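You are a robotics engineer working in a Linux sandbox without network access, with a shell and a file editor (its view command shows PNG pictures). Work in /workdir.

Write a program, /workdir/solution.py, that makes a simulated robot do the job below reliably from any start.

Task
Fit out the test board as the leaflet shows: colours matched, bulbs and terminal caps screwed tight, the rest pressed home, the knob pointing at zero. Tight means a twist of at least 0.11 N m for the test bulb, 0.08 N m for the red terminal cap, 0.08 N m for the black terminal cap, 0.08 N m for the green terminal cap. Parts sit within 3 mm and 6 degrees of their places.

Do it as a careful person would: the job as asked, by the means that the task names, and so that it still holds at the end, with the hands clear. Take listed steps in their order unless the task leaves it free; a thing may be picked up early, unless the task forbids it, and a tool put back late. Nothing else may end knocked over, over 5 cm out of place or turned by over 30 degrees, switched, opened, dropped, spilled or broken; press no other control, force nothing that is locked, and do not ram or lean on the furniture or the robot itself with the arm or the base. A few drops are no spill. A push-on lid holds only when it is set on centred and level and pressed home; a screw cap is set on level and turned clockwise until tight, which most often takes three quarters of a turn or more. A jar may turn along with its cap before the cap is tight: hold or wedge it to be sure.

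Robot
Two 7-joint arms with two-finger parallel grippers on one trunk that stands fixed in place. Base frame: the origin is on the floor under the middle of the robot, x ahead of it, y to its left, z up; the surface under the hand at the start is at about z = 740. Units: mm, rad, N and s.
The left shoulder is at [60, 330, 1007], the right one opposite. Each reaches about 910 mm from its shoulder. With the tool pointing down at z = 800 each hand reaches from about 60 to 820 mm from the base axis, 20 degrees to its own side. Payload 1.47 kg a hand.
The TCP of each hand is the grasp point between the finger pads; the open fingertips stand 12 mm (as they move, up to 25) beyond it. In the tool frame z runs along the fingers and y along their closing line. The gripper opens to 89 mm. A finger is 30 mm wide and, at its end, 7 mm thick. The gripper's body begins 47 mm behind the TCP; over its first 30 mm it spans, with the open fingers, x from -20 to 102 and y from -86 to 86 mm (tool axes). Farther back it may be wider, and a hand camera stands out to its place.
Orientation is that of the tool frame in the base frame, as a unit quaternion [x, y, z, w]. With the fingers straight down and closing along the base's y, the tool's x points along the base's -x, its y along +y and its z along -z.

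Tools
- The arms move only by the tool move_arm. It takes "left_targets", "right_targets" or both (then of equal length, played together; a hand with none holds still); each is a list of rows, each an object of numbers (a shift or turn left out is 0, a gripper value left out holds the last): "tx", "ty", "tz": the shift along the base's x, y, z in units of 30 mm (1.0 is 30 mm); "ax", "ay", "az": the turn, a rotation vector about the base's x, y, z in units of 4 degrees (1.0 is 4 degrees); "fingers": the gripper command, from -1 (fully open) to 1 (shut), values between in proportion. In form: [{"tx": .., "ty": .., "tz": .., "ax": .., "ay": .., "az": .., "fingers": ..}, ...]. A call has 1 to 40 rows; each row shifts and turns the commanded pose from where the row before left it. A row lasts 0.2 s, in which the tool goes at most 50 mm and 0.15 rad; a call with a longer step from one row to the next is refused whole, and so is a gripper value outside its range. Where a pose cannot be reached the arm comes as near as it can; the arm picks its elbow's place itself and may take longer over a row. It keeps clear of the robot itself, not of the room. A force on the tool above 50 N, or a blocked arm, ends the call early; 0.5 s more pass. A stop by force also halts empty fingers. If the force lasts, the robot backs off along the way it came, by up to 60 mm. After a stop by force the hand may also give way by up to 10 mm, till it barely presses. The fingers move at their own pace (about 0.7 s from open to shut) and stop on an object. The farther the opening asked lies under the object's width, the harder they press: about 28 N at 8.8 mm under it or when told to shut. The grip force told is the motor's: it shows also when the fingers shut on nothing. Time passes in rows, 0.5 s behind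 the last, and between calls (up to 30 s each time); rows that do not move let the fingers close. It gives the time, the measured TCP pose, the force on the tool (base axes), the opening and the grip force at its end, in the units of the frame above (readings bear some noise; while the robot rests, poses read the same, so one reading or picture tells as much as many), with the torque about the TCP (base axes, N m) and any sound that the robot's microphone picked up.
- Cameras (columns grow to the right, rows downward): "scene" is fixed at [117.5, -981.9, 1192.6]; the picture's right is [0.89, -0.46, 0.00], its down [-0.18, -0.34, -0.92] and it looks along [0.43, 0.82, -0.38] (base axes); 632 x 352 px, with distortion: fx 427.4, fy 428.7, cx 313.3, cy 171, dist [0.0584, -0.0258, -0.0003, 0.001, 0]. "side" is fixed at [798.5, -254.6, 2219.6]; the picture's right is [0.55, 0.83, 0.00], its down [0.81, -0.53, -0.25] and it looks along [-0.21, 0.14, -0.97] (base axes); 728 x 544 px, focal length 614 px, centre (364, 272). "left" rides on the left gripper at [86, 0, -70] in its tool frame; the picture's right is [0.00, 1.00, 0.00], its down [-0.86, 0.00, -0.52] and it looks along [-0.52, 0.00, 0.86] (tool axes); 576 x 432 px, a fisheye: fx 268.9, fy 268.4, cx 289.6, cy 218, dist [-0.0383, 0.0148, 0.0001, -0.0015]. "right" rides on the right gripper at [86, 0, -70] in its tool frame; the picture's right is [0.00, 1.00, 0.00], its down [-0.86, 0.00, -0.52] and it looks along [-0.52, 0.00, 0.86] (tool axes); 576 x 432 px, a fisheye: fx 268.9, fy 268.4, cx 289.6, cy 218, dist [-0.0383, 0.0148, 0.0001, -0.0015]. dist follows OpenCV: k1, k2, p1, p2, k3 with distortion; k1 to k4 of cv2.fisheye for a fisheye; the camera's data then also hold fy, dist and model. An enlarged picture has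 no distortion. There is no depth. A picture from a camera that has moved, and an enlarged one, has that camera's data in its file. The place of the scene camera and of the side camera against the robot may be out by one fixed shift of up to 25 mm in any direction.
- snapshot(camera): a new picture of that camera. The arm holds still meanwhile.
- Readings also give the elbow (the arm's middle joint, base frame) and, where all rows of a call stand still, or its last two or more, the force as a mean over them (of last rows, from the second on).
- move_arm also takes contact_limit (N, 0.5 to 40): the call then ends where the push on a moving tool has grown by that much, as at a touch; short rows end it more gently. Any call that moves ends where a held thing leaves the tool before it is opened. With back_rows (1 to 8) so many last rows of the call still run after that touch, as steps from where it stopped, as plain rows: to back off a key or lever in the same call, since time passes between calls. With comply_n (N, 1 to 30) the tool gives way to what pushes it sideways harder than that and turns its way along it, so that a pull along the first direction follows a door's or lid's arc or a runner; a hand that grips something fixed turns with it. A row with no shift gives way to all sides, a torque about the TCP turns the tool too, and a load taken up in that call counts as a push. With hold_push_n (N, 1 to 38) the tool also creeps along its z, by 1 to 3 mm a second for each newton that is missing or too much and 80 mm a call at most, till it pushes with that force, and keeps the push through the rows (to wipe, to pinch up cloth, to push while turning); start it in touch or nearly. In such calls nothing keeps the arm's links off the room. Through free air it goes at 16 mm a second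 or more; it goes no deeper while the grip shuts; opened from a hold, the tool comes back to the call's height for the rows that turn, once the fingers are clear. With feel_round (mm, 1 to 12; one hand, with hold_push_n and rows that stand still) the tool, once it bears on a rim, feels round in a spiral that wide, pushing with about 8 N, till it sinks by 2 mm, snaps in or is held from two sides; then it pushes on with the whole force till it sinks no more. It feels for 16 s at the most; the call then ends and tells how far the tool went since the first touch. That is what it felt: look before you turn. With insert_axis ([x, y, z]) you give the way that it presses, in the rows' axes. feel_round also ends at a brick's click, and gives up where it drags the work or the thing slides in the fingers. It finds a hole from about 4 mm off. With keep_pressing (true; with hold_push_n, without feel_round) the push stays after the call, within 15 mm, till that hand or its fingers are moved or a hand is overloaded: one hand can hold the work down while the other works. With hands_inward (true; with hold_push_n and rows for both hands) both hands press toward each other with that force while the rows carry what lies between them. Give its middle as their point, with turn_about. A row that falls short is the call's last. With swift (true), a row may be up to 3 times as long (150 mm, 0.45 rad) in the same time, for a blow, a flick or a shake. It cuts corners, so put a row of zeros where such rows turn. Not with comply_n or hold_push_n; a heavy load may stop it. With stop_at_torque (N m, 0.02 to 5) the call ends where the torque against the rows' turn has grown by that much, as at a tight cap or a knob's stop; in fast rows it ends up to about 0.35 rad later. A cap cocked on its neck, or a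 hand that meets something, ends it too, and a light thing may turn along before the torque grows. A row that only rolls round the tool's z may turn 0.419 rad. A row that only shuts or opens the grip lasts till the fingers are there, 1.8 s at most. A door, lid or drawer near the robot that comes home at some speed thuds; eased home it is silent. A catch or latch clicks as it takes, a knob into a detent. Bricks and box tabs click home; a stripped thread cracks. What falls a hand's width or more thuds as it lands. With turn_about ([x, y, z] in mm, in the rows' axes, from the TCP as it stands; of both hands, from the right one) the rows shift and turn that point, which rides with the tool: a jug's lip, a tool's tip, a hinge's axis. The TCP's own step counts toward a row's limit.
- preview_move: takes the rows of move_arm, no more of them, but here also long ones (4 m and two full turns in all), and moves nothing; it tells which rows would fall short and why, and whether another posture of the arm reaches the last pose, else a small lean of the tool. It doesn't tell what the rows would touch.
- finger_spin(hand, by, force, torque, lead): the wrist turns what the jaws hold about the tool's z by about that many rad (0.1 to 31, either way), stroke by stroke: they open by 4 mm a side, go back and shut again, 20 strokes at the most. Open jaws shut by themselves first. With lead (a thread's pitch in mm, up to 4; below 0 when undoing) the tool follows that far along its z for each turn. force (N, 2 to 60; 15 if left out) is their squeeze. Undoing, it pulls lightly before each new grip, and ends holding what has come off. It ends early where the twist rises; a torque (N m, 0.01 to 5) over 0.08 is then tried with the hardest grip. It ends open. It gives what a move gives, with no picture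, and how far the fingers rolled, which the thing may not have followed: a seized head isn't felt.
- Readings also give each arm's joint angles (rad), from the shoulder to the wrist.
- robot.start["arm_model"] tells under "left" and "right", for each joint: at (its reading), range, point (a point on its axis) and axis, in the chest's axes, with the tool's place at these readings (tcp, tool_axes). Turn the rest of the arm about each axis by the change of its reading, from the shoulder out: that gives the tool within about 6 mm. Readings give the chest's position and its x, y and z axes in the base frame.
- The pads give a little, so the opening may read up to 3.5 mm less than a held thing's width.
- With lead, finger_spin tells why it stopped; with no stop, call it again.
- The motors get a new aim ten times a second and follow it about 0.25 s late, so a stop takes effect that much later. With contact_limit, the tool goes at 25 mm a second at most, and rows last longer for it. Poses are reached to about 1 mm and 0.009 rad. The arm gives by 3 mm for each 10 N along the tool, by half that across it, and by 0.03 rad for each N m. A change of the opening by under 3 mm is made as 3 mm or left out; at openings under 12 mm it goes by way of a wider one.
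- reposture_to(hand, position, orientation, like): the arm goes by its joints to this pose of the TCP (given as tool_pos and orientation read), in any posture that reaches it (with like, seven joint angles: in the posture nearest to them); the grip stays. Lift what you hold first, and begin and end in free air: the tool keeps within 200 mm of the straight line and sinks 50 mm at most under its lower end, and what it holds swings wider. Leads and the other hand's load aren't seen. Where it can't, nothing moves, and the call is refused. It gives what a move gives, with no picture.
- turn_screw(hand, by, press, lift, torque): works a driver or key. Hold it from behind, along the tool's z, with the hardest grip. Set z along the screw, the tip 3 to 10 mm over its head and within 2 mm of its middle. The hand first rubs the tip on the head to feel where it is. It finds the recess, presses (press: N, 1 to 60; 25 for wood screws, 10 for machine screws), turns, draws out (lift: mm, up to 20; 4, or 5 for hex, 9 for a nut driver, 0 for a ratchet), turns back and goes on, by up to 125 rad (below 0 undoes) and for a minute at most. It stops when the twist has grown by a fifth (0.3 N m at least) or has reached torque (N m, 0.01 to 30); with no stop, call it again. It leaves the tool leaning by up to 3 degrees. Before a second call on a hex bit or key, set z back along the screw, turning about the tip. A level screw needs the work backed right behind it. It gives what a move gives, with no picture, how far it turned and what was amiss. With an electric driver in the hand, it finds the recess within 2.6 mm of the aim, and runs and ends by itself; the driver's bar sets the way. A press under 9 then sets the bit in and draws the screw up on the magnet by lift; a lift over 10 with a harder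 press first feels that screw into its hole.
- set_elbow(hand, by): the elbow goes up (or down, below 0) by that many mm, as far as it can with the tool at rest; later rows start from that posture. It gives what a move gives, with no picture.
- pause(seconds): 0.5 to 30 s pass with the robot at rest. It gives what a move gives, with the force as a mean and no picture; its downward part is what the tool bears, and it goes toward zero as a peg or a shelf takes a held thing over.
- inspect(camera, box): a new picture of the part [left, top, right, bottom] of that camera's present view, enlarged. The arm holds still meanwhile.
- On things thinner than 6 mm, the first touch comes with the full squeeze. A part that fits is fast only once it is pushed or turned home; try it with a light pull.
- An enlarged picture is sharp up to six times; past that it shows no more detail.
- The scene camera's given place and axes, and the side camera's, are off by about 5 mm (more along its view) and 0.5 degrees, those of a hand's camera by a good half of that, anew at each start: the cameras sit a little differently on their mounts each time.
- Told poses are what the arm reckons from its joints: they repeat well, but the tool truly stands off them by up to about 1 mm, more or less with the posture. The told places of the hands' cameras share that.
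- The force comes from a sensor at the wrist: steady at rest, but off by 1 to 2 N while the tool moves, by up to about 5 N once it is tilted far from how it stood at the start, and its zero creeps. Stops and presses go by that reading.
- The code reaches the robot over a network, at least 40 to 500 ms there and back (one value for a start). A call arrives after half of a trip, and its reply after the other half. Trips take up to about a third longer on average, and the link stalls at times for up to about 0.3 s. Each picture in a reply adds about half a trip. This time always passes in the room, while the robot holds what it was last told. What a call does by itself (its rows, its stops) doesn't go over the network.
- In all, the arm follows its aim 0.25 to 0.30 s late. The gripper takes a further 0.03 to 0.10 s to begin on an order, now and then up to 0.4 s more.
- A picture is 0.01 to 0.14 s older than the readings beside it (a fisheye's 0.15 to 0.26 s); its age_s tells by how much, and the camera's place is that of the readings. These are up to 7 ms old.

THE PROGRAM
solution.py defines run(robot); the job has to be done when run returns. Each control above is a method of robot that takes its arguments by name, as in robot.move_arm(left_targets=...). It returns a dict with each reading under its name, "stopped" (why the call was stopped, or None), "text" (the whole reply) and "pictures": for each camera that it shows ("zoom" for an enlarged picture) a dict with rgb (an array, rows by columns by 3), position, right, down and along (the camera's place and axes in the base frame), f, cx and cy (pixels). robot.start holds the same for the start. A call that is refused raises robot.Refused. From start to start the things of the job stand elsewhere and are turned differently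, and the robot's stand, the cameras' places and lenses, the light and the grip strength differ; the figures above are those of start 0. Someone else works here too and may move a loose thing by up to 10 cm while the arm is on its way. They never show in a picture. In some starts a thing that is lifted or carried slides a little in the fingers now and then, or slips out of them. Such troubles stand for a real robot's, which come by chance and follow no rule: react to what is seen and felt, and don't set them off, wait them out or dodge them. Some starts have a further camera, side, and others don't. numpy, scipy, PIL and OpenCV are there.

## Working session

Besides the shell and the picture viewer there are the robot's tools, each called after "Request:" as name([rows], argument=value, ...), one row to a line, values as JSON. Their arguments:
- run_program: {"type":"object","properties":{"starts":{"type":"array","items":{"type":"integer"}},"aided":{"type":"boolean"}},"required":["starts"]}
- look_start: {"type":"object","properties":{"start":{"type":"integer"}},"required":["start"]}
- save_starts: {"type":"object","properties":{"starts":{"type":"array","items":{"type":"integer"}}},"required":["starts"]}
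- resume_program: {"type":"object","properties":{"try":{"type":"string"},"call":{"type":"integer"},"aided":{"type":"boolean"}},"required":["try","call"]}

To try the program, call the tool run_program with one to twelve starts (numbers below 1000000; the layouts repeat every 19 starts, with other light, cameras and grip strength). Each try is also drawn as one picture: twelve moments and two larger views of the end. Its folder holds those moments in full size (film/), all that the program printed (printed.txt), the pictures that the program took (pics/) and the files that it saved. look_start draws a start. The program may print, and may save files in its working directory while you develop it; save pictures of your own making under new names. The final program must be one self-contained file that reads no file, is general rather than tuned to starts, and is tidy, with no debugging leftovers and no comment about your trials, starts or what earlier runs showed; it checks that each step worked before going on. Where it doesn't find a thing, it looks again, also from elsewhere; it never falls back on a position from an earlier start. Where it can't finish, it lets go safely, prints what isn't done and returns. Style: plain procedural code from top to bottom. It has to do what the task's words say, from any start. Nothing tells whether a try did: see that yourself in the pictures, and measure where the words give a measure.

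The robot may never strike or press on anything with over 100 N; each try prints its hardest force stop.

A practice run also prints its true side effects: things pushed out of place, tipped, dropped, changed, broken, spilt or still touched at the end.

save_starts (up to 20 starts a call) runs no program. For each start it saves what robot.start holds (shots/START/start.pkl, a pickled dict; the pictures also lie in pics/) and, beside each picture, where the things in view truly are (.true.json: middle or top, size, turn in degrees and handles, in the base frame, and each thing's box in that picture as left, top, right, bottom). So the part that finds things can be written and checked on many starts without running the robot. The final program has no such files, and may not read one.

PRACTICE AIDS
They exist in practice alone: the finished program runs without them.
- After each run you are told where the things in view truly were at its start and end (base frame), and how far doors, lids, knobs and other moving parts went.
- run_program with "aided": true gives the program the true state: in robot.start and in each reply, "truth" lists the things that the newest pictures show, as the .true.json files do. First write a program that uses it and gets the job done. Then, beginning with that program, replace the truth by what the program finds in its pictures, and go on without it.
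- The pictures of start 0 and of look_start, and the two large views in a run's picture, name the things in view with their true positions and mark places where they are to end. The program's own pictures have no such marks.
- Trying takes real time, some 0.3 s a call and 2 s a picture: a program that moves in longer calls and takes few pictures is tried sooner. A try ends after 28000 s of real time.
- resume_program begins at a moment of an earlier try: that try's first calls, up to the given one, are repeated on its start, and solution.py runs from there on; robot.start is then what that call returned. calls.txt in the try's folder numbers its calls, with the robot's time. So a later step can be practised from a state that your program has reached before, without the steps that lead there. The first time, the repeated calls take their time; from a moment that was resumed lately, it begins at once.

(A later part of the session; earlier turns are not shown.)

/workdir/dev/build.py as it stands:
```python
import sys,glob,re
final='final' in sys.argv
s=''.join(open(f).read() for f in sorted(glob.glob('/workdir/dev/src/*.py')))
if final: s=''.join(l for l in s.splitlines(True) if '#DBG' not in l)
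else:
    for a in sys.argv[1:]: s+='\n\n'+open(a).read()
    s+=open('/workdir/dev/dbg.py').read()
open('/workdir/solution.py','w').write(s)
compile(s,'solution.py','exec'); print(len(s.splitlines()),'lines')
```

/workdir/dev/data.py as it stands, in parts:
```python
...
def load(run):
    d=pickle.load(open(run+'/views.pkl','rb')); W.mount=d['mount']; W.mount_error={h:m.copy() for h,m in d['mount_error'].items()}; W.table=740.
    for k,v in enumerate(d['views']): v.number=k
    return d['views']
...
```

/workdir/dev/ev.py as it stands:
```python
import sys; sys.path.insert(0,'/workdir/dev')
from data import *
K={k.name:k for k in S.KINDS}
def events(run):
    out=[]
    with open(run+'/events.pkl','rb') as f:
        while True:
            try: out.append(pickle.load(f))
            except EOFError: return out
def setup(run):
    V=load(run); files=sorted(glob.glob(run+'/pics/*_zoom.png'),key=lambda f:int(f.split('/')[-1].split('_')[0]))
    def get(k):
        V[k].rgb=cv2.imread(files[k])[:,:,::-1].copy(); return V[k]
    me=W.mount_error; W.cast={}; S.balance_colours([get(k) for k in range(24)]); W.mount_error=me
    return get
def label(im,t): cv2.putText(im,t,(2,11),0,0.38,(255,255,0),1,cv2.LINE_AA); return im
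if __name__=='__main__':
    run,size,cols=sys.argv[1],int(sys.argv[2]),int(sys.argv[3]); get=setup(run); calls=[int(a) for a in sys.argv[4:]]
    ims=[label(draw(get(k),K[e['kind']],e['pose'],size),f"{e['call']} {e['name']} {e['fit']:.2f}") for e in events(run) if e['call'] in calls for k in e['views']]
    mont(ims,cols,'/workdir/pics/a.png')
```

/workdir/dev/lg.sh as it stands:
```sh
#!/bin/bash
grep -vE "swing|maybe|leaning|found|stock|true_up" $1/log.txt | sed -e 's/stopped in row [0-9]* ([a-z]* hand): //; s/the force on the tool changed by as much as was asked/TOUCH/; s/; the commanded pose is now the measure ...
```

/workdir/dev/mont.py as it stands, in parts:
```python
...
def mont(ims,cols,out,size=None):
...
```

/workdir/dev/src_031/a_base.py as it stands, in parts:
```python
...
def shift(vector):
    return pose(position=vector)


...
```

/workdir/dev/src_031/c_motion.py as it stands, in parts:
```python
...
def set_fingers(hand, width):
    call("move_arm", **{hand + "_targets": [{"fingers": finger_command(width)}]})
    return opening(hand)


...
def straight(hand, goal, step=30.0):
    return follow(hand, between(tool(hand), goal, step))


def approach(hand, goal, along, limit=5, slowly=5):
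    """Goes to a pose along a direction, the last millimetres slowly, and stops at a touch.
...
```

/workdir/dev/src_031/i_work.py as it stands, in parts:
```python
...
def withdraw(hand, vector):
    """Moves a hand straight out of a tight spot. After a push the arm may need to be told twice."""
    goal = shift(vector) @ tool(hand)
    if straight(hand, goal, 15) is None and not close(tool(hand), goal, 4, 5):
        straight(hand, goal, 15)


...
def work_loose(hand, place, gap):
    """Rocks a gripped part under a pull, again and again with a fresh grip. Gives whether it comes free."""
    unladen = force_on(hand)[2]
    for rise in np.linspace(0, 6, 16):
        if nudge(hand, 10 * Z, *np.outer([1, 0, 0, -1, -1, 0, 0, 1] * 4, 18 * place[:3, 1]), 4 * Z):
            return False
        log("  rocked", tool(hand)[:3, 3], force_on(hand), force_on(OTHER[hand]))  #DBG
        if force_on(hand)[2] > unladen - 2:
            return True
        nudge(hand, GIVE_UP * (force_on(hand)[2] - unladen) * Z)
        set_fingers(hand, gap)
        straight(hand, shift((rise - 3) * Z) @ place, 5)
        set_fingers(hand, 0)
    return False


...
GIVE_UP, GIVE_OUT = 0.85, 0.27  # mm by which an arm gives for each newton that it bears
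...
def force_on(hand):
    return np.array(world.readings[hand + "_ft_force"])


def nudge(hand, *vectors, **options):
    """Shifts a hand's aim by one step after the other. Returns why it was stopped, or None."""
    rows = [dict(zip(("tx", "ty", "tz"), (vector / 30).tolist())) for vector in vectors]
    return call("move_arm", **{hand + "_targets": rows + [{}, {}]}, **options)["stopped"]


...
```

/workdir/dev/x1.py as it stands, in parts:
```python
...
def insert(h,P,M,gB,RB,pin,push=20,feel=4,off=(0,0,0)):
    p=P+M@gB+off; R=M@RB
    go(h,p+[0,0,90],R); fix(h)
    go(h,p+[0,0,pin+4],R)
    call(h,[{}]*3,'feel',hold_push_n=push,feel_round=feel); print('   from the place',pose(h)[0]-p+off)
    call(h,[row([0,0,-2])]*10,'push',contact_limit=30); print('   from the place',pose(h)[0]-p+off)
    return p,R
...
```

View /workdir/pics/a.png

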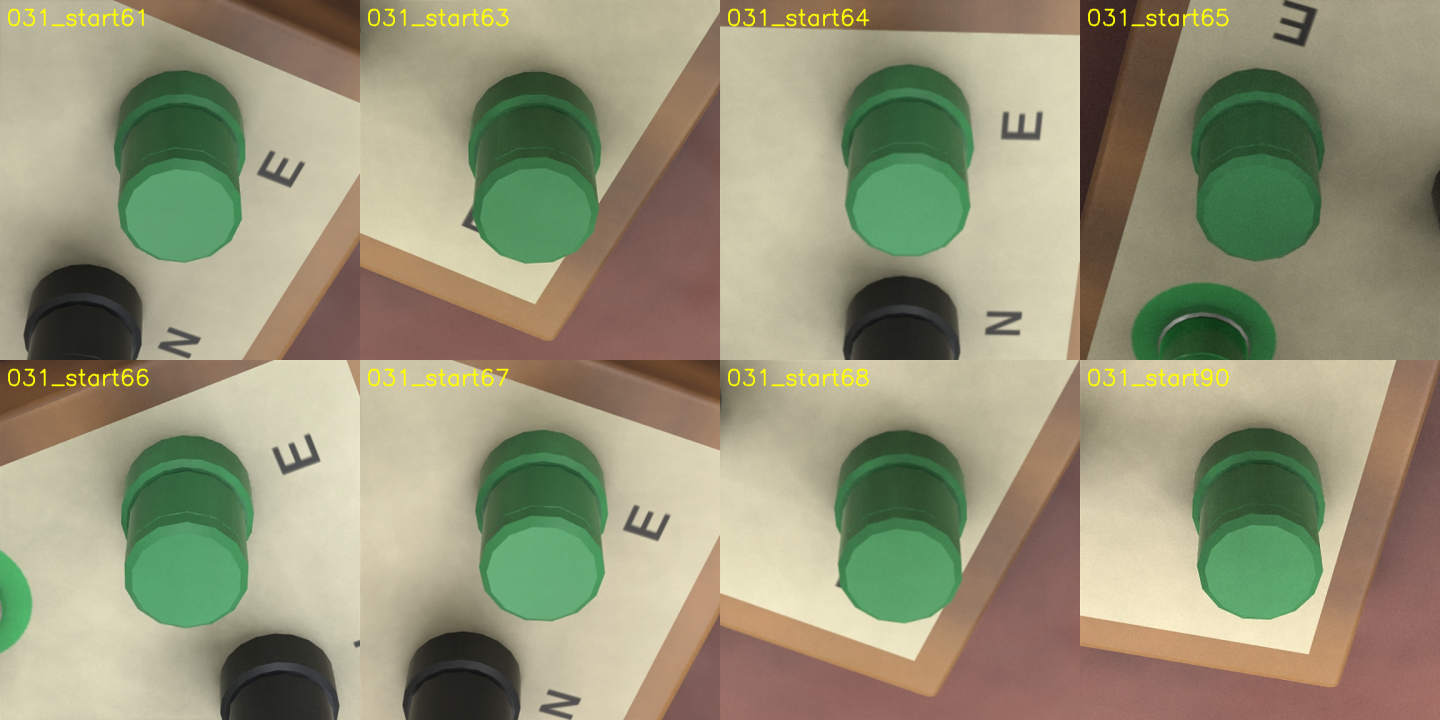

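```bash
cd /workdir && sed -i 's/^def setup(run):/def setup(run):\n    W.fixtures=np.full(S.MAP_SHAPE,740,np.float32)/' dev/ev.py && python3 dev/ev.py runs/031_start90 300 5 130 131 134 140 && echo ok
```

```text
ok
```

View /workdir/pics/a.png

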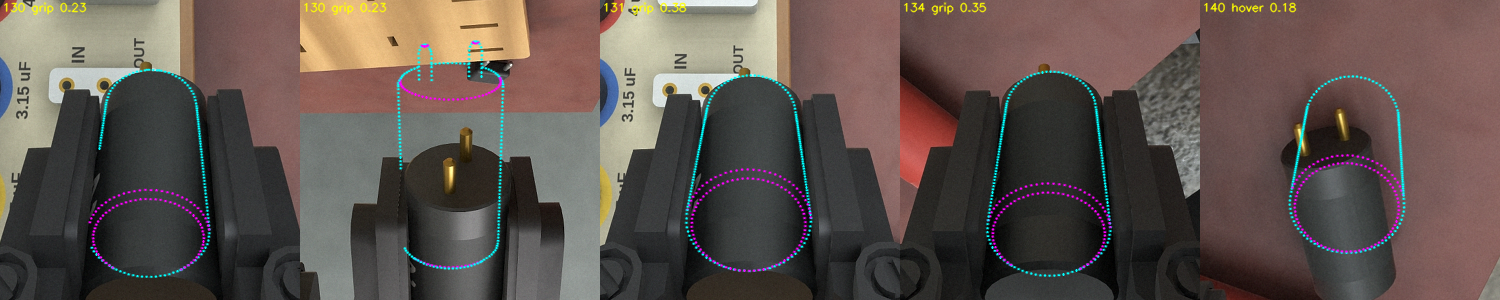

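```bash
cd /workdir && python3 - <<'EOF'
p='dev/src/i_work.py'
s=open(p).read()
s=s.replace('''    for rise in np.linspace(0, 6, 16):
''','''    for rise in np.minimum(np.arange(16), 7):
''')
s=s.replace('''        nudge(hand, GIVE_UP * (force_on(hand)[2] - unladen) * Z)
        set_fingers(hand, gap)
        straight(hand, shift((rise - 3) * Z) @ place, 5)
''','''        nudge(hand, -10 * Z)
        set_fingers(hand, gap)
        withdraw(hand, 10 * Z)
        approach(hand, shift(rise * Z) @ place, -Z)
''')
open(p,'w').write(s)
EOF
python3 - <<'EOF'
import sys; sys.path.insert(0,'/workdir/dev')
from ev import *
ims=[]
for run,calls in (('runs/031_start66',(563,569,571,662)),('runs/031_start64',(359,366,368,370))):
    get=setup('/workdir/'+run); V=load('/workdir/'+run)
    for c in calls:
        k=min(range(len(V)),key=lambda k:abs(V[k].call-c))
        ims.append(label(cv2.resize(get(k).rgb,(360,360)),f'{run} {V[k].call}'))
mont(ims,4,'/workdir/pics/a.png')
EOF
grep -E "^\[(56[0-6]|66[0-4]) " runs/031_start66/log.txt | cut -c1-260
```

```text
[560 1188] PICK link right side [476.   122.   745.96] cost 8.79 z [-0. -0. -1.] w 29.00 47.00
[560 1188] swing left [ 363.09  542.22 1007.  ] dq [-0.48 -1.16 -0.38  0.79 -0.27 -0.32  2.48]
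[561 1193] swing right [485.53 127.5  831.39] dq [ 0.11  0.88  0.36 -0.91 -0.92  0.11 -1.03]
[563 1195]   hover link fit 1.29 1.51 moved [-0.52 -0.46 -0.2 ] [ 0.19 -0.32 -0.24]
[564 1198]    > move_arm right {'contact_limit': 5} [485.  125.7 780.7] F [0.1, -0.8, 0.2] w 48.80 stopped in row 14 (right hand): the force on the tool changed by as much as was asked
[566 1202] SETBACK the link could not be picked up
[662 1366]   hover link fit 1.13 1.59 moved [ 1.57 -0.13 -0.03] [ 0.02  0.2  -0.05]
[663 1370]    > move_arm right {'contact_limit': 5} [468.4 127.5 773.1] F [-0.4, -1.0, 0.1] w 48.80 stopped in row 16 (right hand): the force on the tool changed by as much as was asked
```

View /workdir/pics/a.png

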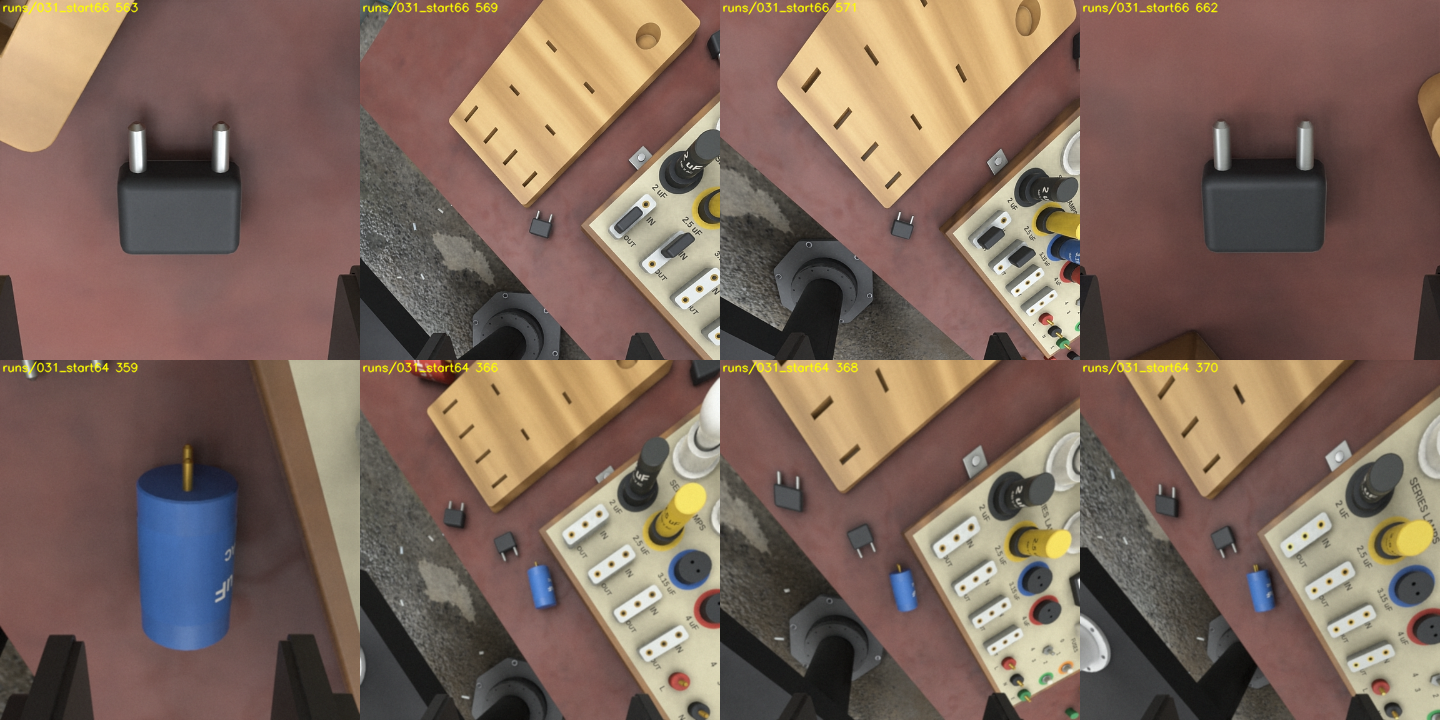

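```bash
cd /workdir && cat dev/e6.py && python3 dev/build.py dev/e6.py
```

```text
# recovery test: each part is dropped once on purpose, soon after it is lifted
_pick_up = pick_up
DROPPED = set()
RNG = np.random.default_rng(5)


def pick_up(grasp):
    _pick_up(grasp)
    hand, name = grasp.hand, grasp.part.kind.name
    if name not in DROPPED:
        DROPPED.add(name)
        for _ in range(30):
            spot = np.r_[RNG.uniform(400, 680), RNG.uniform(-420, 420), world.table]
            if heights(50)[cells(spot)] > world.table + 51 or not footprint(world.table_top + 0)[cells(spot * [1, 1.25, 1])]:
                continue
            place = frame(spot - SHOULDER[hand], -Z, spot + RNG.uniform(70, 95) * Z) @ turn(heading(RNG.uniform(0, 360)), RNG.uniform(15, 55))
            q = posture(hand, place)
            if q is not None and fits(hand, place, q, outline(hand), ROOMY):
                travel(hand, place)
                break
        set_fingers(hand, 80)
        log("DROP", name, tool(hand)[:3, 3])
        lose(grasp.part, tool(hand)[:3, 3], "was dropped on purpose")


_run = run
_begin = begin


def begin(robot):
    _begin(robot)
    world.steps = [STEPS[k] for k in (0, 8, 12, 13, 14, 15, 16, 17)]
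2344 lines
```

Request:
run_program(starts=[0,1,2,4])

```text
start 0: the program ran to its end; ended at 2472 s after 1104 calls; force stops 0; side effects: tb fuse0 broken; picture: runs/032_start0/film.png
truly, at the start (base frame, mm): test bulb middle [682.0, 314.0, 759.0], turned 134.0 degrees; test bulb middle [727.0, 92.0, 759.0], turned 22.0 degrees; fuse carrier middle [353.0, -230.0, 752.0], turned 28.0 degrees; fuse carrier middle [809.0, -402.0, 752.0], turned -63.0 degrees; black capacitor middle [352.0, 219.0, 752.0], turned 66.0 degrees; shorting link middle [377.0, -90.0, 746.0], turned 131.0 degrees; yellow capacitor middle [750.0, 236.0, 753.0], turned -98.0 degrees; shorting link middle [383.0, 406.0, 746.0], turned 158.0 degrees; blue capacitor middle [312.0, 41.0, 755.0], turned 123.0 degrees; shorting link middle [584.0, 431.0, 746.0], turned 65.0 degrees; red capacitor middle [533.0, 172.0, 756.0], turned 55.0 degrees; shorting link middle [512.0, 399.0, 746.0], turned 169.0 degrees; regulator knob middle [403.0, -356.0, 749.0], turned -16.0 degrees; orange lens middle [678.0, -295.0, 748.0], turned -98.0 degrees; green lens middle [505.0, -600.0, 748.0], turned -159.0 degrees; red terminal cap middle [533.0, -312.0, 749.0], turned 167.0 degrees
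truly, at the end (base frame, mm): test bulb middle [682.0, 314.0, 759.0], turned 134.0 degrees; test bulb middle [727.0, 92.0, 759.0], turned 22.0 degrees; fuse carrier middle [-8352.0, 1046.0, -60006.0], turned -7.0 degrees; fuse carrier middle [596.0, -145.0, 796.0], turned 90.0 degrees; black capacitor middle [352.0, 219.0, 752.0], turned 66.0 degrees; shorting link middle [377.0, -90.0, 746.0], turned 131.0 degrees; yellow capacitor middle [750.0, 236.0, 753.0], turned -98.0 degrees; shorting link middle [383.0, 406.0, 746.0], turned 158.0 degrees; blue capacitor middle [312.0, 41.0, 755.0], turned 123.0 degrees; shorting link middle [447.0, 93.0, 793.0], turned 90.0 degrees; red capacitor middle [533.0, 172.0, 756.0], turned 55.0 degrees; shorting link middle [512.0, 399.0, 746.0], turned 169.0 degrees; regulator knob middle [517.0, -149.0, 786.0], turned -90.0 degrees; orange lens middle [391.0, -434.0, 748.0], turned -88.0 degrees; green lens middle [499.0, -211.0, 783.0], turned 8.0 degrees; red terminal cap middle [382.0, -388.0, 749.0], turned 123.0 degrees
Setback: the fuse was dropped on purpose
Setback: the link was dropped on purpose
Setback: the knob was dropped on purpose
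Setback: the orange lens was dropped on purpose
Setback: the orange lens cannot be reached
Setback: the orange lens has to be taken otherwise
Setback: the orange lens cannot be reached
Setback: the orange lens cannot be reached
Setback: the green lens was dropped on purpose
Setback: the green lens could not be picked up
Setback: the red terminal cap was dropped on purpose
Setback: the red terminal cap has to be taken otherwise
Setback: the red terminal cap has to be taken otherwise
Setback: the red terminal cap has to be taken otherwise
Setback: the red terminal cap has to be taken otherwise
Setback: the red terminal cap has to be taken otherwise
Setback: the red terminal cap has to be taken otherwise
Setback: the red terminal cap has to be taken otherwise
Setback: the red terminal cap has to be taken otherwise
Setback: the red terminal cap has to be taken otherwise
Setback: the red terminal cap has to be taken otherwise
Setback: the red terminal cap has to be taken otherwise
Setback: the red terminal cap has to be taken otherwise
Setback: the red terminal cap has to be taken otherwise
Setback: the red terminal cap has to be taken otherwise
Setback: the black terminal cap was dropped on purpose
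Setback: the black terminal cap has to be taken otherwise
Setback: the black terminal cap has to be taken otherwise
Setback: the black terminal cap has to be taken otherwise
Setback: the green terminal cap was dropped on purpose
Setback: the green terminal cap has to be taken otherwise
Setback: the green terminal cap has to be taken otherwise
Setback: the green terminal cap has to be taken otherwise
Setback: the green terminal cap has to be taken otherwise
Setback: the green terminal cap has to be taken otherwise
Setback: the green terminal cap has to be taken otherwise
Setback: the green terminal cap has to be taken otherwise
Setback: the green terminal cap has to be taken otherwise
Setback: the green terminal cap has to be taken otherwise
Setback: the green terminal cap has to be taken otherwise
Setback: the green terminal cap has to be taken otherwise
Setback: the green terminal cap has to be taken otherwise
Setback: the green terminal cap has to be taken otherwise
Setback: the green terminal cap has to be taken otherwise
Not done: orange lens, red terminal cap, green terminal cap
cpu 449

start 1: the program ran to its end; ended at 2080 s after 947 calls; force stops 0; side effects: tb lens green on the floor; tb terminal black on the floor; picture: runs/032_start1/film.png
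truly, at the start (base frame, mm): test bulb middle [853.0, 258.0, 759.0], turned 64.0 degrees; test bulb middle [779.0, 150.0, 759.0], turned -40.0 degrees; fuse carrier middle [553.0, -390.0, 752.0], turned 111.0 degrees; fuse carrier middle [467.0, -291.0, 752.0], turned -52.0 degrees; black capacitor middle [699.0, 126.0, 752.0], turned -105.0 degrees; shorting link middle [447.0, 69.0, 746.0], turned -75.0 degrees; yellow capacitor middle [601.0, 135.0, 753.0], turned 96.0 degrees; shorting link middle [778.0, 391.0, 746.0], turned 28.0 degrees; blue capacitor middle [813.0, 38.0, 755.0], turned 149.0 degrees; shorting link middle [564.0, 402.0, 746.0], turned -123.0 degrees; red capacitor middle [441.0, 185.0, 756.0], turned -59.0 degrees; shorting link middle [543.0, 107.0, 746.0], turned -98.0 degrees; regulator knob middle [512.0, -465.0, 749.0], turned -40.0 degrees; orange lens middle [597.0, -490.0, 748.0], turned -23.0 degrees; green lens middle [622.0, -579.0, 748.0], turned 117.0 degrees; red terminal cap middle [586.0, -308.0, 749.0], turned -104.0 degrees
truly, at the end (base frame, mm): test bulb middle [853.0, 258.0, 759.0], turned 64.0 degrees; test bulb middle [779.0, 150.0, 759.0], turned -40.0 degrees; fuse carrier middle [696.0, -195.0, 796.0], turned -90.0 degrees; fuse carrier middle [467.0, -291.0, 752.0], turned -52.0 degrees; black capacitor middle [699.0, 126.0, 752.0], turned -105.0 degrees; shorting link middle [547.0, 43.0, 793.0], turned 90.0 degrees; yellow capacitor middle [601.0, 135.0, 753.0], turned 96.0 degrees; shorting link middle [778.0, 391.0, 746.0], turned 28.0 degrees; blue capacitor middle [813.0, 38.0, 755.0], turned 149.0 degrees; shorting link middle [564.0, 402.0, 746.0], turned -123.0 degrees; red capacitor middle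 [441.0, 185.0, 756.0], turned -59.0 degrees; shorting link middle [543.0, 107.0, 746.0], turned -98.0 degrees; regulator knob middle [617.0, -199.0, 786.0], turned -90.0 degrees; orange lens middle [637.0, -261.0, 783.0], turned -129.0 degrees; green lens middle [33.0, 914.0, 8.0], turned 14.0 degrees; red terminal cap middle [551.0, -177.0, 791.0], turned 131.0 degrees
Setback: the fuse was dropped on purpose
Setback: the link was dropped on purpose
Setback: the knob was dropped on purpose
Setback: the knob has to be taken otherwise
Setback: the knob has to be taken otherwise
Setback: the right hand was stopped on its way
Setback: the orange lens slipped out of the fingers
Setback: the orange lens had to be dragged free
Setback: the green lens was dropped on purpose
Setback: the red terminal cap has to be taken otherwise
Setback: the red terminal cap was dropped on purpose
Setback: the red terminal cap has to be taken otherwise
Setback: the red terminal cap has to be taken otherwise
Setback: the black terminal cap was dropped on purpose
Setback: the green terminal cap was dropped on purpose
Setback: the green terminal cap has to be taken otherwise
Not done: green lens, black terminal cap
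cpu 143

start 2: the program ran to its end; ended at 2135 s after 1113 calls; force stops 0; side effects: none; picture: runs/032_start2/film.png
truly, at the start (base frame, mm): test bulb middle [674.0, 181.0, 759.0], turned 100.0 degrees; test bulb middle [634.0, 134.0, 759.0], turned 165.0 degrees; fuse carrier middle [639.0, -200.0, 752.0], turned -176.0 degrees; fuse carrier middle [678.0, -336.0, 752.0], turned 30.0 degrees; black capacitor middle [338.0, 50.0, 752.0], turned -125.0 degrees; shorting link middle [295.0, 348.0, 746.0], turned 68.0 degrees; yellow capacitor middle [532.0, 100.0, 753.0], turned 68.0 degrees; shorting link middle [670.0, 354.0, 746.0], turned -30.0 degrees; blue capacitor middle [323.0, -30.0, 755.0], turned -160.0 degrees; shorting link middle [293.0, -240.0, 746.0], turned -26.0 degrees; red capacitor middle [664.0, 40.0, 756.0], turned 143.0 degrees; shorting link middle [646.0, -42.0, 746.0], turned -165.0 degrees; regulator knob middle [379.0, -356.0, 749.0], turned -111.0 degrees; orange lens middle [737.0, -464.0, 748.0], turned 165.0 degrees; green lens middle [400.0, -501.0, 748.0], turned 86.0 degrees; red terminal cap middle [431.0, -308.0, 749.0], turned 144.0 degrees
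truly, at the end (base frame, mm): 
 was dropped on purpose
Setback: the link was dropped on purpose
Setback: the knob could not be picked up
Setback: the knob was dropped on purpose
Setback: the orange lens was dropped on purpose
Setback: the orange lens has to be taken otherwise
Setback: the orange lens has to be taken otherwise
Setback: the orange lens has to be taken otherwise
Setback: the orange lens has to be taken otherwise
Setback: the orange lens has to be taken otherwise
Setback: the orange lens has to be taken otherwise
Setback: the orange lens has to be taken otherwise
Setback: the orange lens has to be taken otherwise
Setback: the orange lens has to be taken otherwise
Setback: the orange lens has to be taken otherwise
Setback: the orange lens has to be taken otherwise
Setback: the orange lens has to be taken otherwise
Setback: the orange lens has to be taken otherwise
Setback: the orange lens has to be taken otherwise
Setback: the green lens was dropped on purpose
Setback: the green lens had to be dragged free
Setback: the green lens had to be dragged free
Setback: something is in the way of the green lens
Setback: the right hand was stopped on its way
Setback: the green lens slipped out of the fingers
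Setback: the green lens has to be taken otherwise
Setback: the black terminal cap was dropped on purpose
Setback: the red terminal cap has to be taken otherwise
Setback: the red terminal cap was dropped on purpose
Setback: the red terminal cap has to be taken otherwise
Setback: the red terminal cap has to be taken otherwise
Setback: the black terminal cap has to be taken otherwise
Setback: the black terminal cap has to be taken otherwise
Setback: the black terminal cap has to be taken otherwise
Setback: the black terminal cap has to be taken otherwise
Setback: the black terminal cap has to be taken otherwise
Setback: the black terminal cap has to be taken otherwise
Setback: the black terminal cap has to be taken otherwise
Setback: the black terminal cap has to be taken otherwise
Setback: the black terminal cap has to be taken otherwise
Setback: the black terminal cap has to be taken otherwise
Setback: the black terminal cap has to be taken otherwise
Setback: the black terminal cap has to be taken otherwise
Setback: the black terminal cap has to be taken otherwise
Setback: the black terminal cap has to be taken otherwise
Setback: the black terminal cap has to be taken otherwise
Setback: the green terminal cap was dropped on purpose
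Not done: orange lens, black terminal cap
cpu 234

start 4: the program ran to its end; ended at 1297 s after 572 calls; force stops 0; side effects: none; picture: runs/032_start4/film.png
truly, at the start (base frame, mm): test bulb middle [739.0, 418.0, 764.0], turned -38.0 degrees; test bulb middle [852.0, 343.0, 759.0], turned -13.0 degrees; fuse carrier middle [683.0, -298.0, 754.0], turned -8.0 degrees; fuse carrier middle [404.0, -207.0, 752.0], turned -79.0 degrees; black capacitor middle [527.0, 312.0, 752.0], turned -75.0 degrees; shorting link middle [431.0, 601.0, 746.0], turned -40.0 degrees; yellow capacitor middle [667.0, 313.0, 753.0], turned 68.0 degrees; shorting link middle [513.0, 562.0, 746.0], turned -14.0 degrees; blue capacitor middle [715.0, 289.0, 755.0], turned 84.0 degrees; shorting link middle [652.0, 588.0, 746.0], turned 155.0 degrees; red capacitor middle [755.0, 544.0, 756.0], turned -58.0 degrees; shorting link middle [404.0, 267.0, 746.0], turned -24.0 degrees; regulator knob middle [476.0, -164.0, 749.0], turned -113.0 degrees; orange lens middle [394.0, -23.0, 748.0], turned -81.0 degrees; green lens middle [664.0, -378.0, 748.0], turned 96.0 degrees; red terminal cap middle [411.0, -102.0, 749.0], turned 99.0 degrees
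truly, at the end (base frame, mm): test bulb middle [739.0, 418.0, 764.0], turned -38.0 degrees; test bulb middle [852.0, 343.0, 759.0], turned -13.0 degrees; fuse carrier middle [683.0, -298.0, 754.0], turned -8.0 degrees; fuse carrier middle [646.0, 5.0, 796.0], turned -90.0 degrees; black capacitor middle [527.0, 312.0, 752.0], turned -75.0 degrees; shorting link middle [431.0, 601.0, 746.0], turned -40.0 degrees; yellow capacitor middle [667.0, 313.0, 753.0], turned 68.0 degrees; shorting link middle [513.0, 562.0, 746.0], turned -14.0 degrees; blue capacitor middle [715.0, 289.0, 755.0], turned 84.0 degrees; shorting link middle [652.0, 588.0, 746.0], turned 155.0 degrees; red capacitor middle [755.0, 544.0, 756.0], turned -58.0 degrees; shorting link middle [497.0, 243.0, 793.0], turned -90.0 degrees; regulator knob middle [567.0, 1.0, 786.0], turned -90.0 degrees; orange lens middle [587.0, -61.0, 783.0], turned 112.0 degrees; green lens middle [549.0, -61.0, 783.0], turned -135.0 degrees; red terminal cap middle [501.0, 23.0, 791.0], turned -151.0 degrees
Setback: the fuse was dropped on purpose
Setback: the link was dropped on purpose
Setback: the knob was dropped on purpose
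Setback: the orange lens was dropped on purpose
Setback: the green lens was dropped on purpose
Setback: the red terminal cap was dropped on purpose
Setback: the red terminal cap could not be picked up
Setback: there is no clear way for the right hand
Setback: there is no clear way for the right hand
Setback: there is no clear way for the right hand
Setback: there is no clear way for the right hand
Setback: the black terminal cap was dropped on purpose
Setback: the green terminal cap was dropped on purpose
The board is fitted out.
cpu 110
```

```bash
cd /workdir && python3 dev/build.py; bash dev/lg.sh runs/032_start0 | grep -A26 "DROP red terminal" | cut -c1-170; sed -n 60,279p dev/src/g_find.py
```

```text
2310 lines
[579 1301] DROP red terminal cap [ 470. -365.2 815.1]
[579 1301] SETBACK the red terminal cap was dropped on purpose
[586 1311] bore black terminal cap 199 -0.97 0.02
[586 1311] bore black terminal cap 198 -0.95 -0.01
[586 1311] bore black terminal cap 197 -0.85 0.01
[586 1311] bore green terminal cap 197 -0.97 0.00
[586 1311] bore green terminal cap 199 -0.87 0.00
[586 1311] bore green terminal cap 198 -0.79 -0.00
[586 1311] bore red terminal cap 197 -0.94 -0.06
[586 1311] bore red terminal cap 198 -0.91 -0.05
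[586 1311] bore red terminal cap 199 -0.87 -0.03
[586 1311] bore red terminal cap 197 -0.94 -0.06
[586 1311] bore red terminal cap 198 -0.91 -0.05
[586 1311] bore red terminal cap 199 -0.87 -0.03
[586 1311] bore red terminal cap 199 -0.45 0.07
[586 1311] bore red terminal cap 198 -0.37 0.05
[586 1311] bore red terminal cap 199 -0.39 0.02
[586 1311] bore red terminal cap 198 -0.37 0.06
[586 1311] bore red terminal cap 199 -0.38 0.02
[586 1311] bore red terminal cap 198 -0.38 0.06
[586 1311] bore red terminal cap 199 -0.33 0.03
[586 1311] bore red terminal cap 199 -0.42 -0.02
[586 1311] bore red terminal cap 198 -0.36 0.03
[586 1311] bore red terminal cap 199 -0.41 0.01
[586 1311] bore red terminal cap 198 -0.37 0.04
[586 1311] bore red terminal cap 199 -0.39 0.02
[586 1311] bore red terminal cap 198 -0.38 0.05
            continue
        masks = {body.colour: np.zeros(high - low, np.float32) for body in kind.solids}
        for body, points in zip(kind.solids, outlines):
            paint(masks[body.colour], (points - low)[:, ::-1], 1)
        window = np.s_[low[0] - count:high[0] + count, low[1] - count:high[1] + count]
        for colour, mask in masks.items():
            colours = patch.colour(colour)[window]
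            if colour != kind.colour:
                mask, colours = mask * (1 - masks[kind.colour]), np.maximum(colours, -0.3)
            score += cv2.matchTemplate(colours, mask, cv2.TM_CCORR)
            layers.append((patch.usable[window], mask))
    i, j = np.unravel_index(score.argmax(), score.shape)
    in_view = sum((usable[i:i + len(mask), j:j + mask.shape[1]] * mask).sum() for usable, mask in layers)
    return SimpleNamespace(kind=kind, pose=shift(PATCH_STEP * np.array([i - count, j - count, 0])) @ place,
                           score=score.max() * PATCH_STEP ** 2 / len(patches_seen), share=score.max() / (in_view + 1),
                           in_view=in_view / (sum(mask.sum() for _, mask in layers) + 1))


def middle(part):
    return apply(part.pose, part.kind.middle)


def laid(kind, attitude, spot, level):
    """The pose of a part in this attitude, with its middle over a spot and its lowest point at a level."""
    lowest = apply(attitude, kind.corners)[:, 2].min()
    return shift([*(spot[:2] - apply(attitude, kind.middle)[:2]), level - lowest]) @ attitude


def rack_distance(spot):
    """How far a spot lies outside the nearest rack; below 0 within it."""
    return min([-cv2.pointPolygonTest(np.float32(rack[::2, :2]), spot[:2].tolist(), True) for rack in world.racks] + [99])


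def levels_at(spot):
    """The heights over the table at which a part may rest at a spot."""
    if on_board(spot):
        return [BOARD_HEIGHT, BOARD_HEIGHT + 13]
    return [0] * bool(rack_distance(spot) > -25) + [RACK_HEIGHT] * bool(rack_distance(spot) < 10)


def usual_poses(kind, spot):
    """The ways in which a part mostly stands or lies at a spot."""
    if kind.small:
        ways = [(np.eye(4), level) for level in levels_at(spot)]
    else:
        rolls = (0, 90) if kind.family == "capacitor" else (0,)
        ways = [(turn(Z, yaw) @ turn(Y, kind.lying) @ turn(Z, roll), level)
                for yaw, roll, level in product(range(0, 360, 15), rolls, levels_at(spot))]
        if not on_board(spot) and rack_distance(spot) < (45 if kind.family == "capacitor" else 15):
            yaws = (0,) if kind.round else range(0, 180, 15)
            ways += [(turn(Z, yaw), 4.5 if kind is BULB else RACK_HEIGHT + kind.bottom) for yaw in yaws]
    return [laid(kind, attitude, spot, world.table + level) for attitude, level in ways]


def tumbled_poses(kind, spot):
    """Poses of all attitudes at a spot, in coarse steps."""
    steps = product(range(0, 360, 30), range(0, 181, 30), (0,) if kind.round else (0, 45, 90, 135), levels_at(spot))
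    return [laid(kind, turn(Z, yaw) @ turn(Y, tilt) @ turn(Z, roll), spot, world.table + level)
            for yaw, tilt, roll, level in steps if 0 < tilt < 180 or yaw < (1 if kind.round else 45)]


def level_axes(part):
    """Axes through a part's middle: z up, x along the part if it lies."""
    return frame(part.pose[:3, 2] if abs(part.pose[2, 2]) < 0.9 else part.pose[:3, 0], Z, middle(part))


def settle(part, views, spread=(2, 2, 0.3, 0.5, 0.5, 6)):
    """A part's pose fitted to the views, and how well it fits."""
    kind, sights, axes = part.kind, [(view, np.eye(4)) for view in views], level_axes(part)
    place, fit = refine(kind, part.pose, sights, axes, spread)
    if kind.family == "capacitor":
        return refine(kind, find_pins(kind, place, views), sights, axes, (0.5, 0.5, 0.2, 0.5, 0.5, 1))
    if kind.small and (kind.family != "lens" or abs(place[2, 2]) > 0.7):
        place = find_bore(kind, place, views)
    return aim_pointer(place, views[0]) if kind is KNOB and place[2, 2] > 0.7 and views else place, fit


def examine(part, views):
    """Settles a part as it is, and a small one also upright and on its side, as those look much alike."""
    kind, options = part.kind, [settle(part, views)]
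    level = apply(part.pose, kind.corners)[:, 2].min()
    attitudes_to_try = [np.eye(4)] + [turn(Z, yaw) @ turn(Y, 90) for yaw in range(0, 360, 24)]
    for attitude in attitudes_to_try if kind.small and options[0][1] > 0.3 else ():
        place, fit = settle(SimpleNamespace(kind=kind, pose=laid(kind, attitude, middle(part), level)), views)
        options.append((place, fit - 0.02))
    log("      examine", kind.name, np.array([fit for _, fit in options])) if kind.small else None  #DBG
    return max(options, key=lambda option: option[1])


def plausibility(part):
    """1 for a part that rests on something; less if it hovers, pierces the table or is sunk into something."""
    points, body = apply(part.pose, part.kind.points), apply(part.pose, part.kind.solids[0].points)
    sunk = np.mean(body[:, 2] < world.fixtures[cells(body)] - 2.5) + 0.5 * (points[:, 2].min() < world.table - 3)
    return max(1 - sunk, 0.1) * (0.8 if free(points - 3 * Z, 2) else 1)


def check_leaning(part, views):
    """Takes a part as leaning on something if that fits the views clearly better."""
    if len(views) > 1 and not part.kind.small:
        place, fit = settle(part, views, (3, 3, 4, 8, 10, 4))
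        tilt = np.degrees(np.linalg.norm(place[:3, 2] - part.pose[:3, 2] if part.kind.round else twist(part.pose, place)))
        log("    leaning", part.kind.name, part.fit, fit, float(tilt), place[:3, 3] - part.pose[:3, 3])  #DBG
        if fit > part.fit + (0.08 if tilt > 3 else 0.25):
            part.pose, part.fit = place, fit


def views_of(views, spot, radius, most=3):
    """The views that show a spot most nearly from above."""
    showing = [view for view in views if shows(view, spot, radius)] or [view for view in views if shows(view, spot, 0)]
    return sorted(showing, key=lambda view: -unit(eye(view)[:3, 3] - spot)[2])[:most]


def gather(views, spot, reach, known, colour):
    return [evidence(view, spot, reach, known, colour) for view in views_of(views, spot, 30)]


def matches(kinds, poses, views, spot, reach, known):
    """Kinds and poses whose silhouettes match the colours round a spot, those that explain most first."""
    patches_seen, found = gather(views, spot, reach, known, kinds[0].colour), []
    near = (slice(int(85 / PATCH_STEP), -int(85 / PATCH_STEP)),) * 2
    if sum(np.maximum(patch.colour(kinds[0].colour)[near], 0).sum() for patch in patches_seen) > 40 * len(patches_seen):
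        for kind in kinds:
            rough = sorted((match(kind, place, patches_seen, reach) for place in poses(kind, spot)), key=lambda f: -f.score)
            found += [match(kind, f.pose, patches_seen, 5) for f in rough[:16]]
    return sorted((f for f in found if f.share > 0.35 and f.in_view > 0.35 and f.score > 90
                   and all(np.linalg.norm(middle(f) - middle(part)) > 15 for part in known)), key=lambda f: -f.score)


def polish(found, patches_seen):
    """A match turned and lifted in ever finer steps for as long as its silhouettes match better."""
    for size in (1, 1, 0.5, 0.5):
        for change in size * np.diag([0, 0, 5, 12, 12, 12])[2:]:
            axes = level_axes(found)
            trials = [axes @ small_move(way * change) @ inverse(axes) @ found.pose for way in (1, -1)]
            found = max([found] + [match(found.kind, place, patches_seen, 4) for place in trials], key=lambda f: f.score)
    return found


def alike(first, second):
    """Whether two matches are of the same kind and in much the same attitude."""
    return (first.kind is second.kind and first.pose[:3, 2] @ second.pose[:3, 2] > 0.85
            and (first.kind.round or abs(first.pose[:3, 0] @ second.pose[:3, 0]) > 0.6))


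def rivals(found):
    """The best few matches that differ from each other, of those that explain much the same as the first."""
    distinct = []
    for f in found:
        if (f.score > 0.65 * found[0].score and np.linalg.norm((middle(f) - middle(found[0]))[:2]) < found[0].kind.radius
                and not any(alike(f, other) for other in distinct)):
            distinct.append(f)
    return distinct[:5]


def explanations(kinds, views, spot, reach, known):
    """What the largest thing round a spot may be, as kinds with poses, the likeliest first.

    Tumbled poses are tried where no usual one fits well, and have to fit better.
    """
    found = matches(kinds, usual_poses, views, spot, reach, known)
    if found:
        spot, reach = np.r_[middle(found[0])[:2], spot[2]], found[0].kind.radius
        found = rivals(matches(kinds, usual_poses, views, spot, reach, known))
    for f in found:
        f.pose, f.fit = examine(f, views_of(views, middle(f), f.kind.radius))
    for f in sorted(found, key=lambda f: -f.fit * np.sqrt(f.score))[:1]:
        check_leaning(f, views_of(views, middle(f), f.kind.radius))
    if all(f.fit < GOOD_FIT for f in found) and len(views_of(views, spot, 30)) > 1:
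        for f in rivals(matches(kinds, tumbled_poses, views, spot, reach, known)):
            f = polish(f, gather(views, np.r_[middle(f)[:2], spot[2]], 20, known, f.kind.colour))
            for spread in ((2, 2, 3, 8, 8, 8), (1, 1, 1.5, 4, 4, 4)):
                f.pose, f.fit = settle(f, views_of(views, middle(f), f.kind.radius), spread)
            f.fit -= 0.15
            f.tumbled = True  #DBG
            found.append(f)
    for f in found:
        f.merit = f.fit * plausibility(f) * np.sqrt(f.score / max(other.score for other in found))
        log("    maybe", "T" * hasattr(f, "tumbled"), f.kind.name, middle(f), "axis", f.pose[:3, 2], "score", float(f.score), float(f.share), float(f.in_view), "fit", f.fit, "pl", float(plausibility(f)), "merit", float(f.merit))  #DBG
    return sorted(found, key=lambda f: -f.merit)


def spots_of(views, colour):
    """Where the views show a colour on the open table: spots, each with how far the colour reaches round it."""
    open_table = footprint(world.table_top) & (world.fixtures < world.table + RACK_HEIGHT + 1)
    images = [likeness(tones(view, view.rgb), colour) for view in views]
    mask = np.any([mosaic(views, images, world.table + level) > 0.2 for level in (10, 30, 55)], axis=0)
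    for patch in patches(opened(~opened(~mask, 3) & open_table, 4), 90):
        tiles = np.maximum(np.ceil(np.ptp(patch, axis=0) / 80), 1)
        tile_of = np.minimum((patch - patch.min(0)) // (np.ptp(patch, axis=0) / tiles + 0.01), tiles - 1) @ [100, 1]
        for points in (patch[tile_of == tile] for tile in np.unique(tile_of)):
            yield np.r_[(points.min(0) + points.max(0)) / 2, world.table + 12], np.ptp(points, axis=0).max() / 2 + 4


def detect(views, kinds, known):
    """The parts of these kinds, each kind as often as it is listed, that the views show besides the known ones.

    The board is searched only for what is not found on the table.
    """
    things, chosen = [], []
    board_spots = [(apply(world.board, [x, y, 12]), 64) for x in (-57, 57) for y in (-123, 0, 123)]
    for colour in sorted({kind.colour for kind in kinds}):
        wanted = [kind for kind in kinds if kind.colour == colour]
        sorts = [kind for kind in KINDS if any(kind is k for k in wanted)]
        for spot, reach in [*spots_of(views, colour), *board_spots]:
            for _ in range(3):
                if on_board(spot) and sum(t[0].kind.colour == colour and t[0].fit > 0.7 for t in things) >= len(wanted):
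                    break
                thing = explanations(sorts, views, spot, reach, known + [thing[0] for thing in things])
                if not thing or thing[0].fit < (0.65 if on_board(spot) else 0.45):
                    break
                things.append(thing)
    worth, best = np.zeros((len(things), len(kinds))), {}
    for (row, thing), (column, kind) in product(enumerate(things), enumerate(kinds)):
        best[row, column] = next((part for part in thing if part.kind is kind and part.fit > 0.45), None)
        if best[row, column] is not None:
            worth[row, column] = best[row, column].merit * np.sqrt(max(part.share for part in thing))
    for part in filter(None, (best[pair] for pair in zip(*linear_sum_assignment(-worth)))):
        chosen.append(SimpleNamespace(kind=part.kind, pose=part.pose, fit=part.fit, grip={}, done=False, setbacks=0))
        log("  found", part.kind.name, middle(part), "axis", part.pose[:3, 2], "share", float(part.share), "fit", part.fit)  #DBG
    return chosen
```

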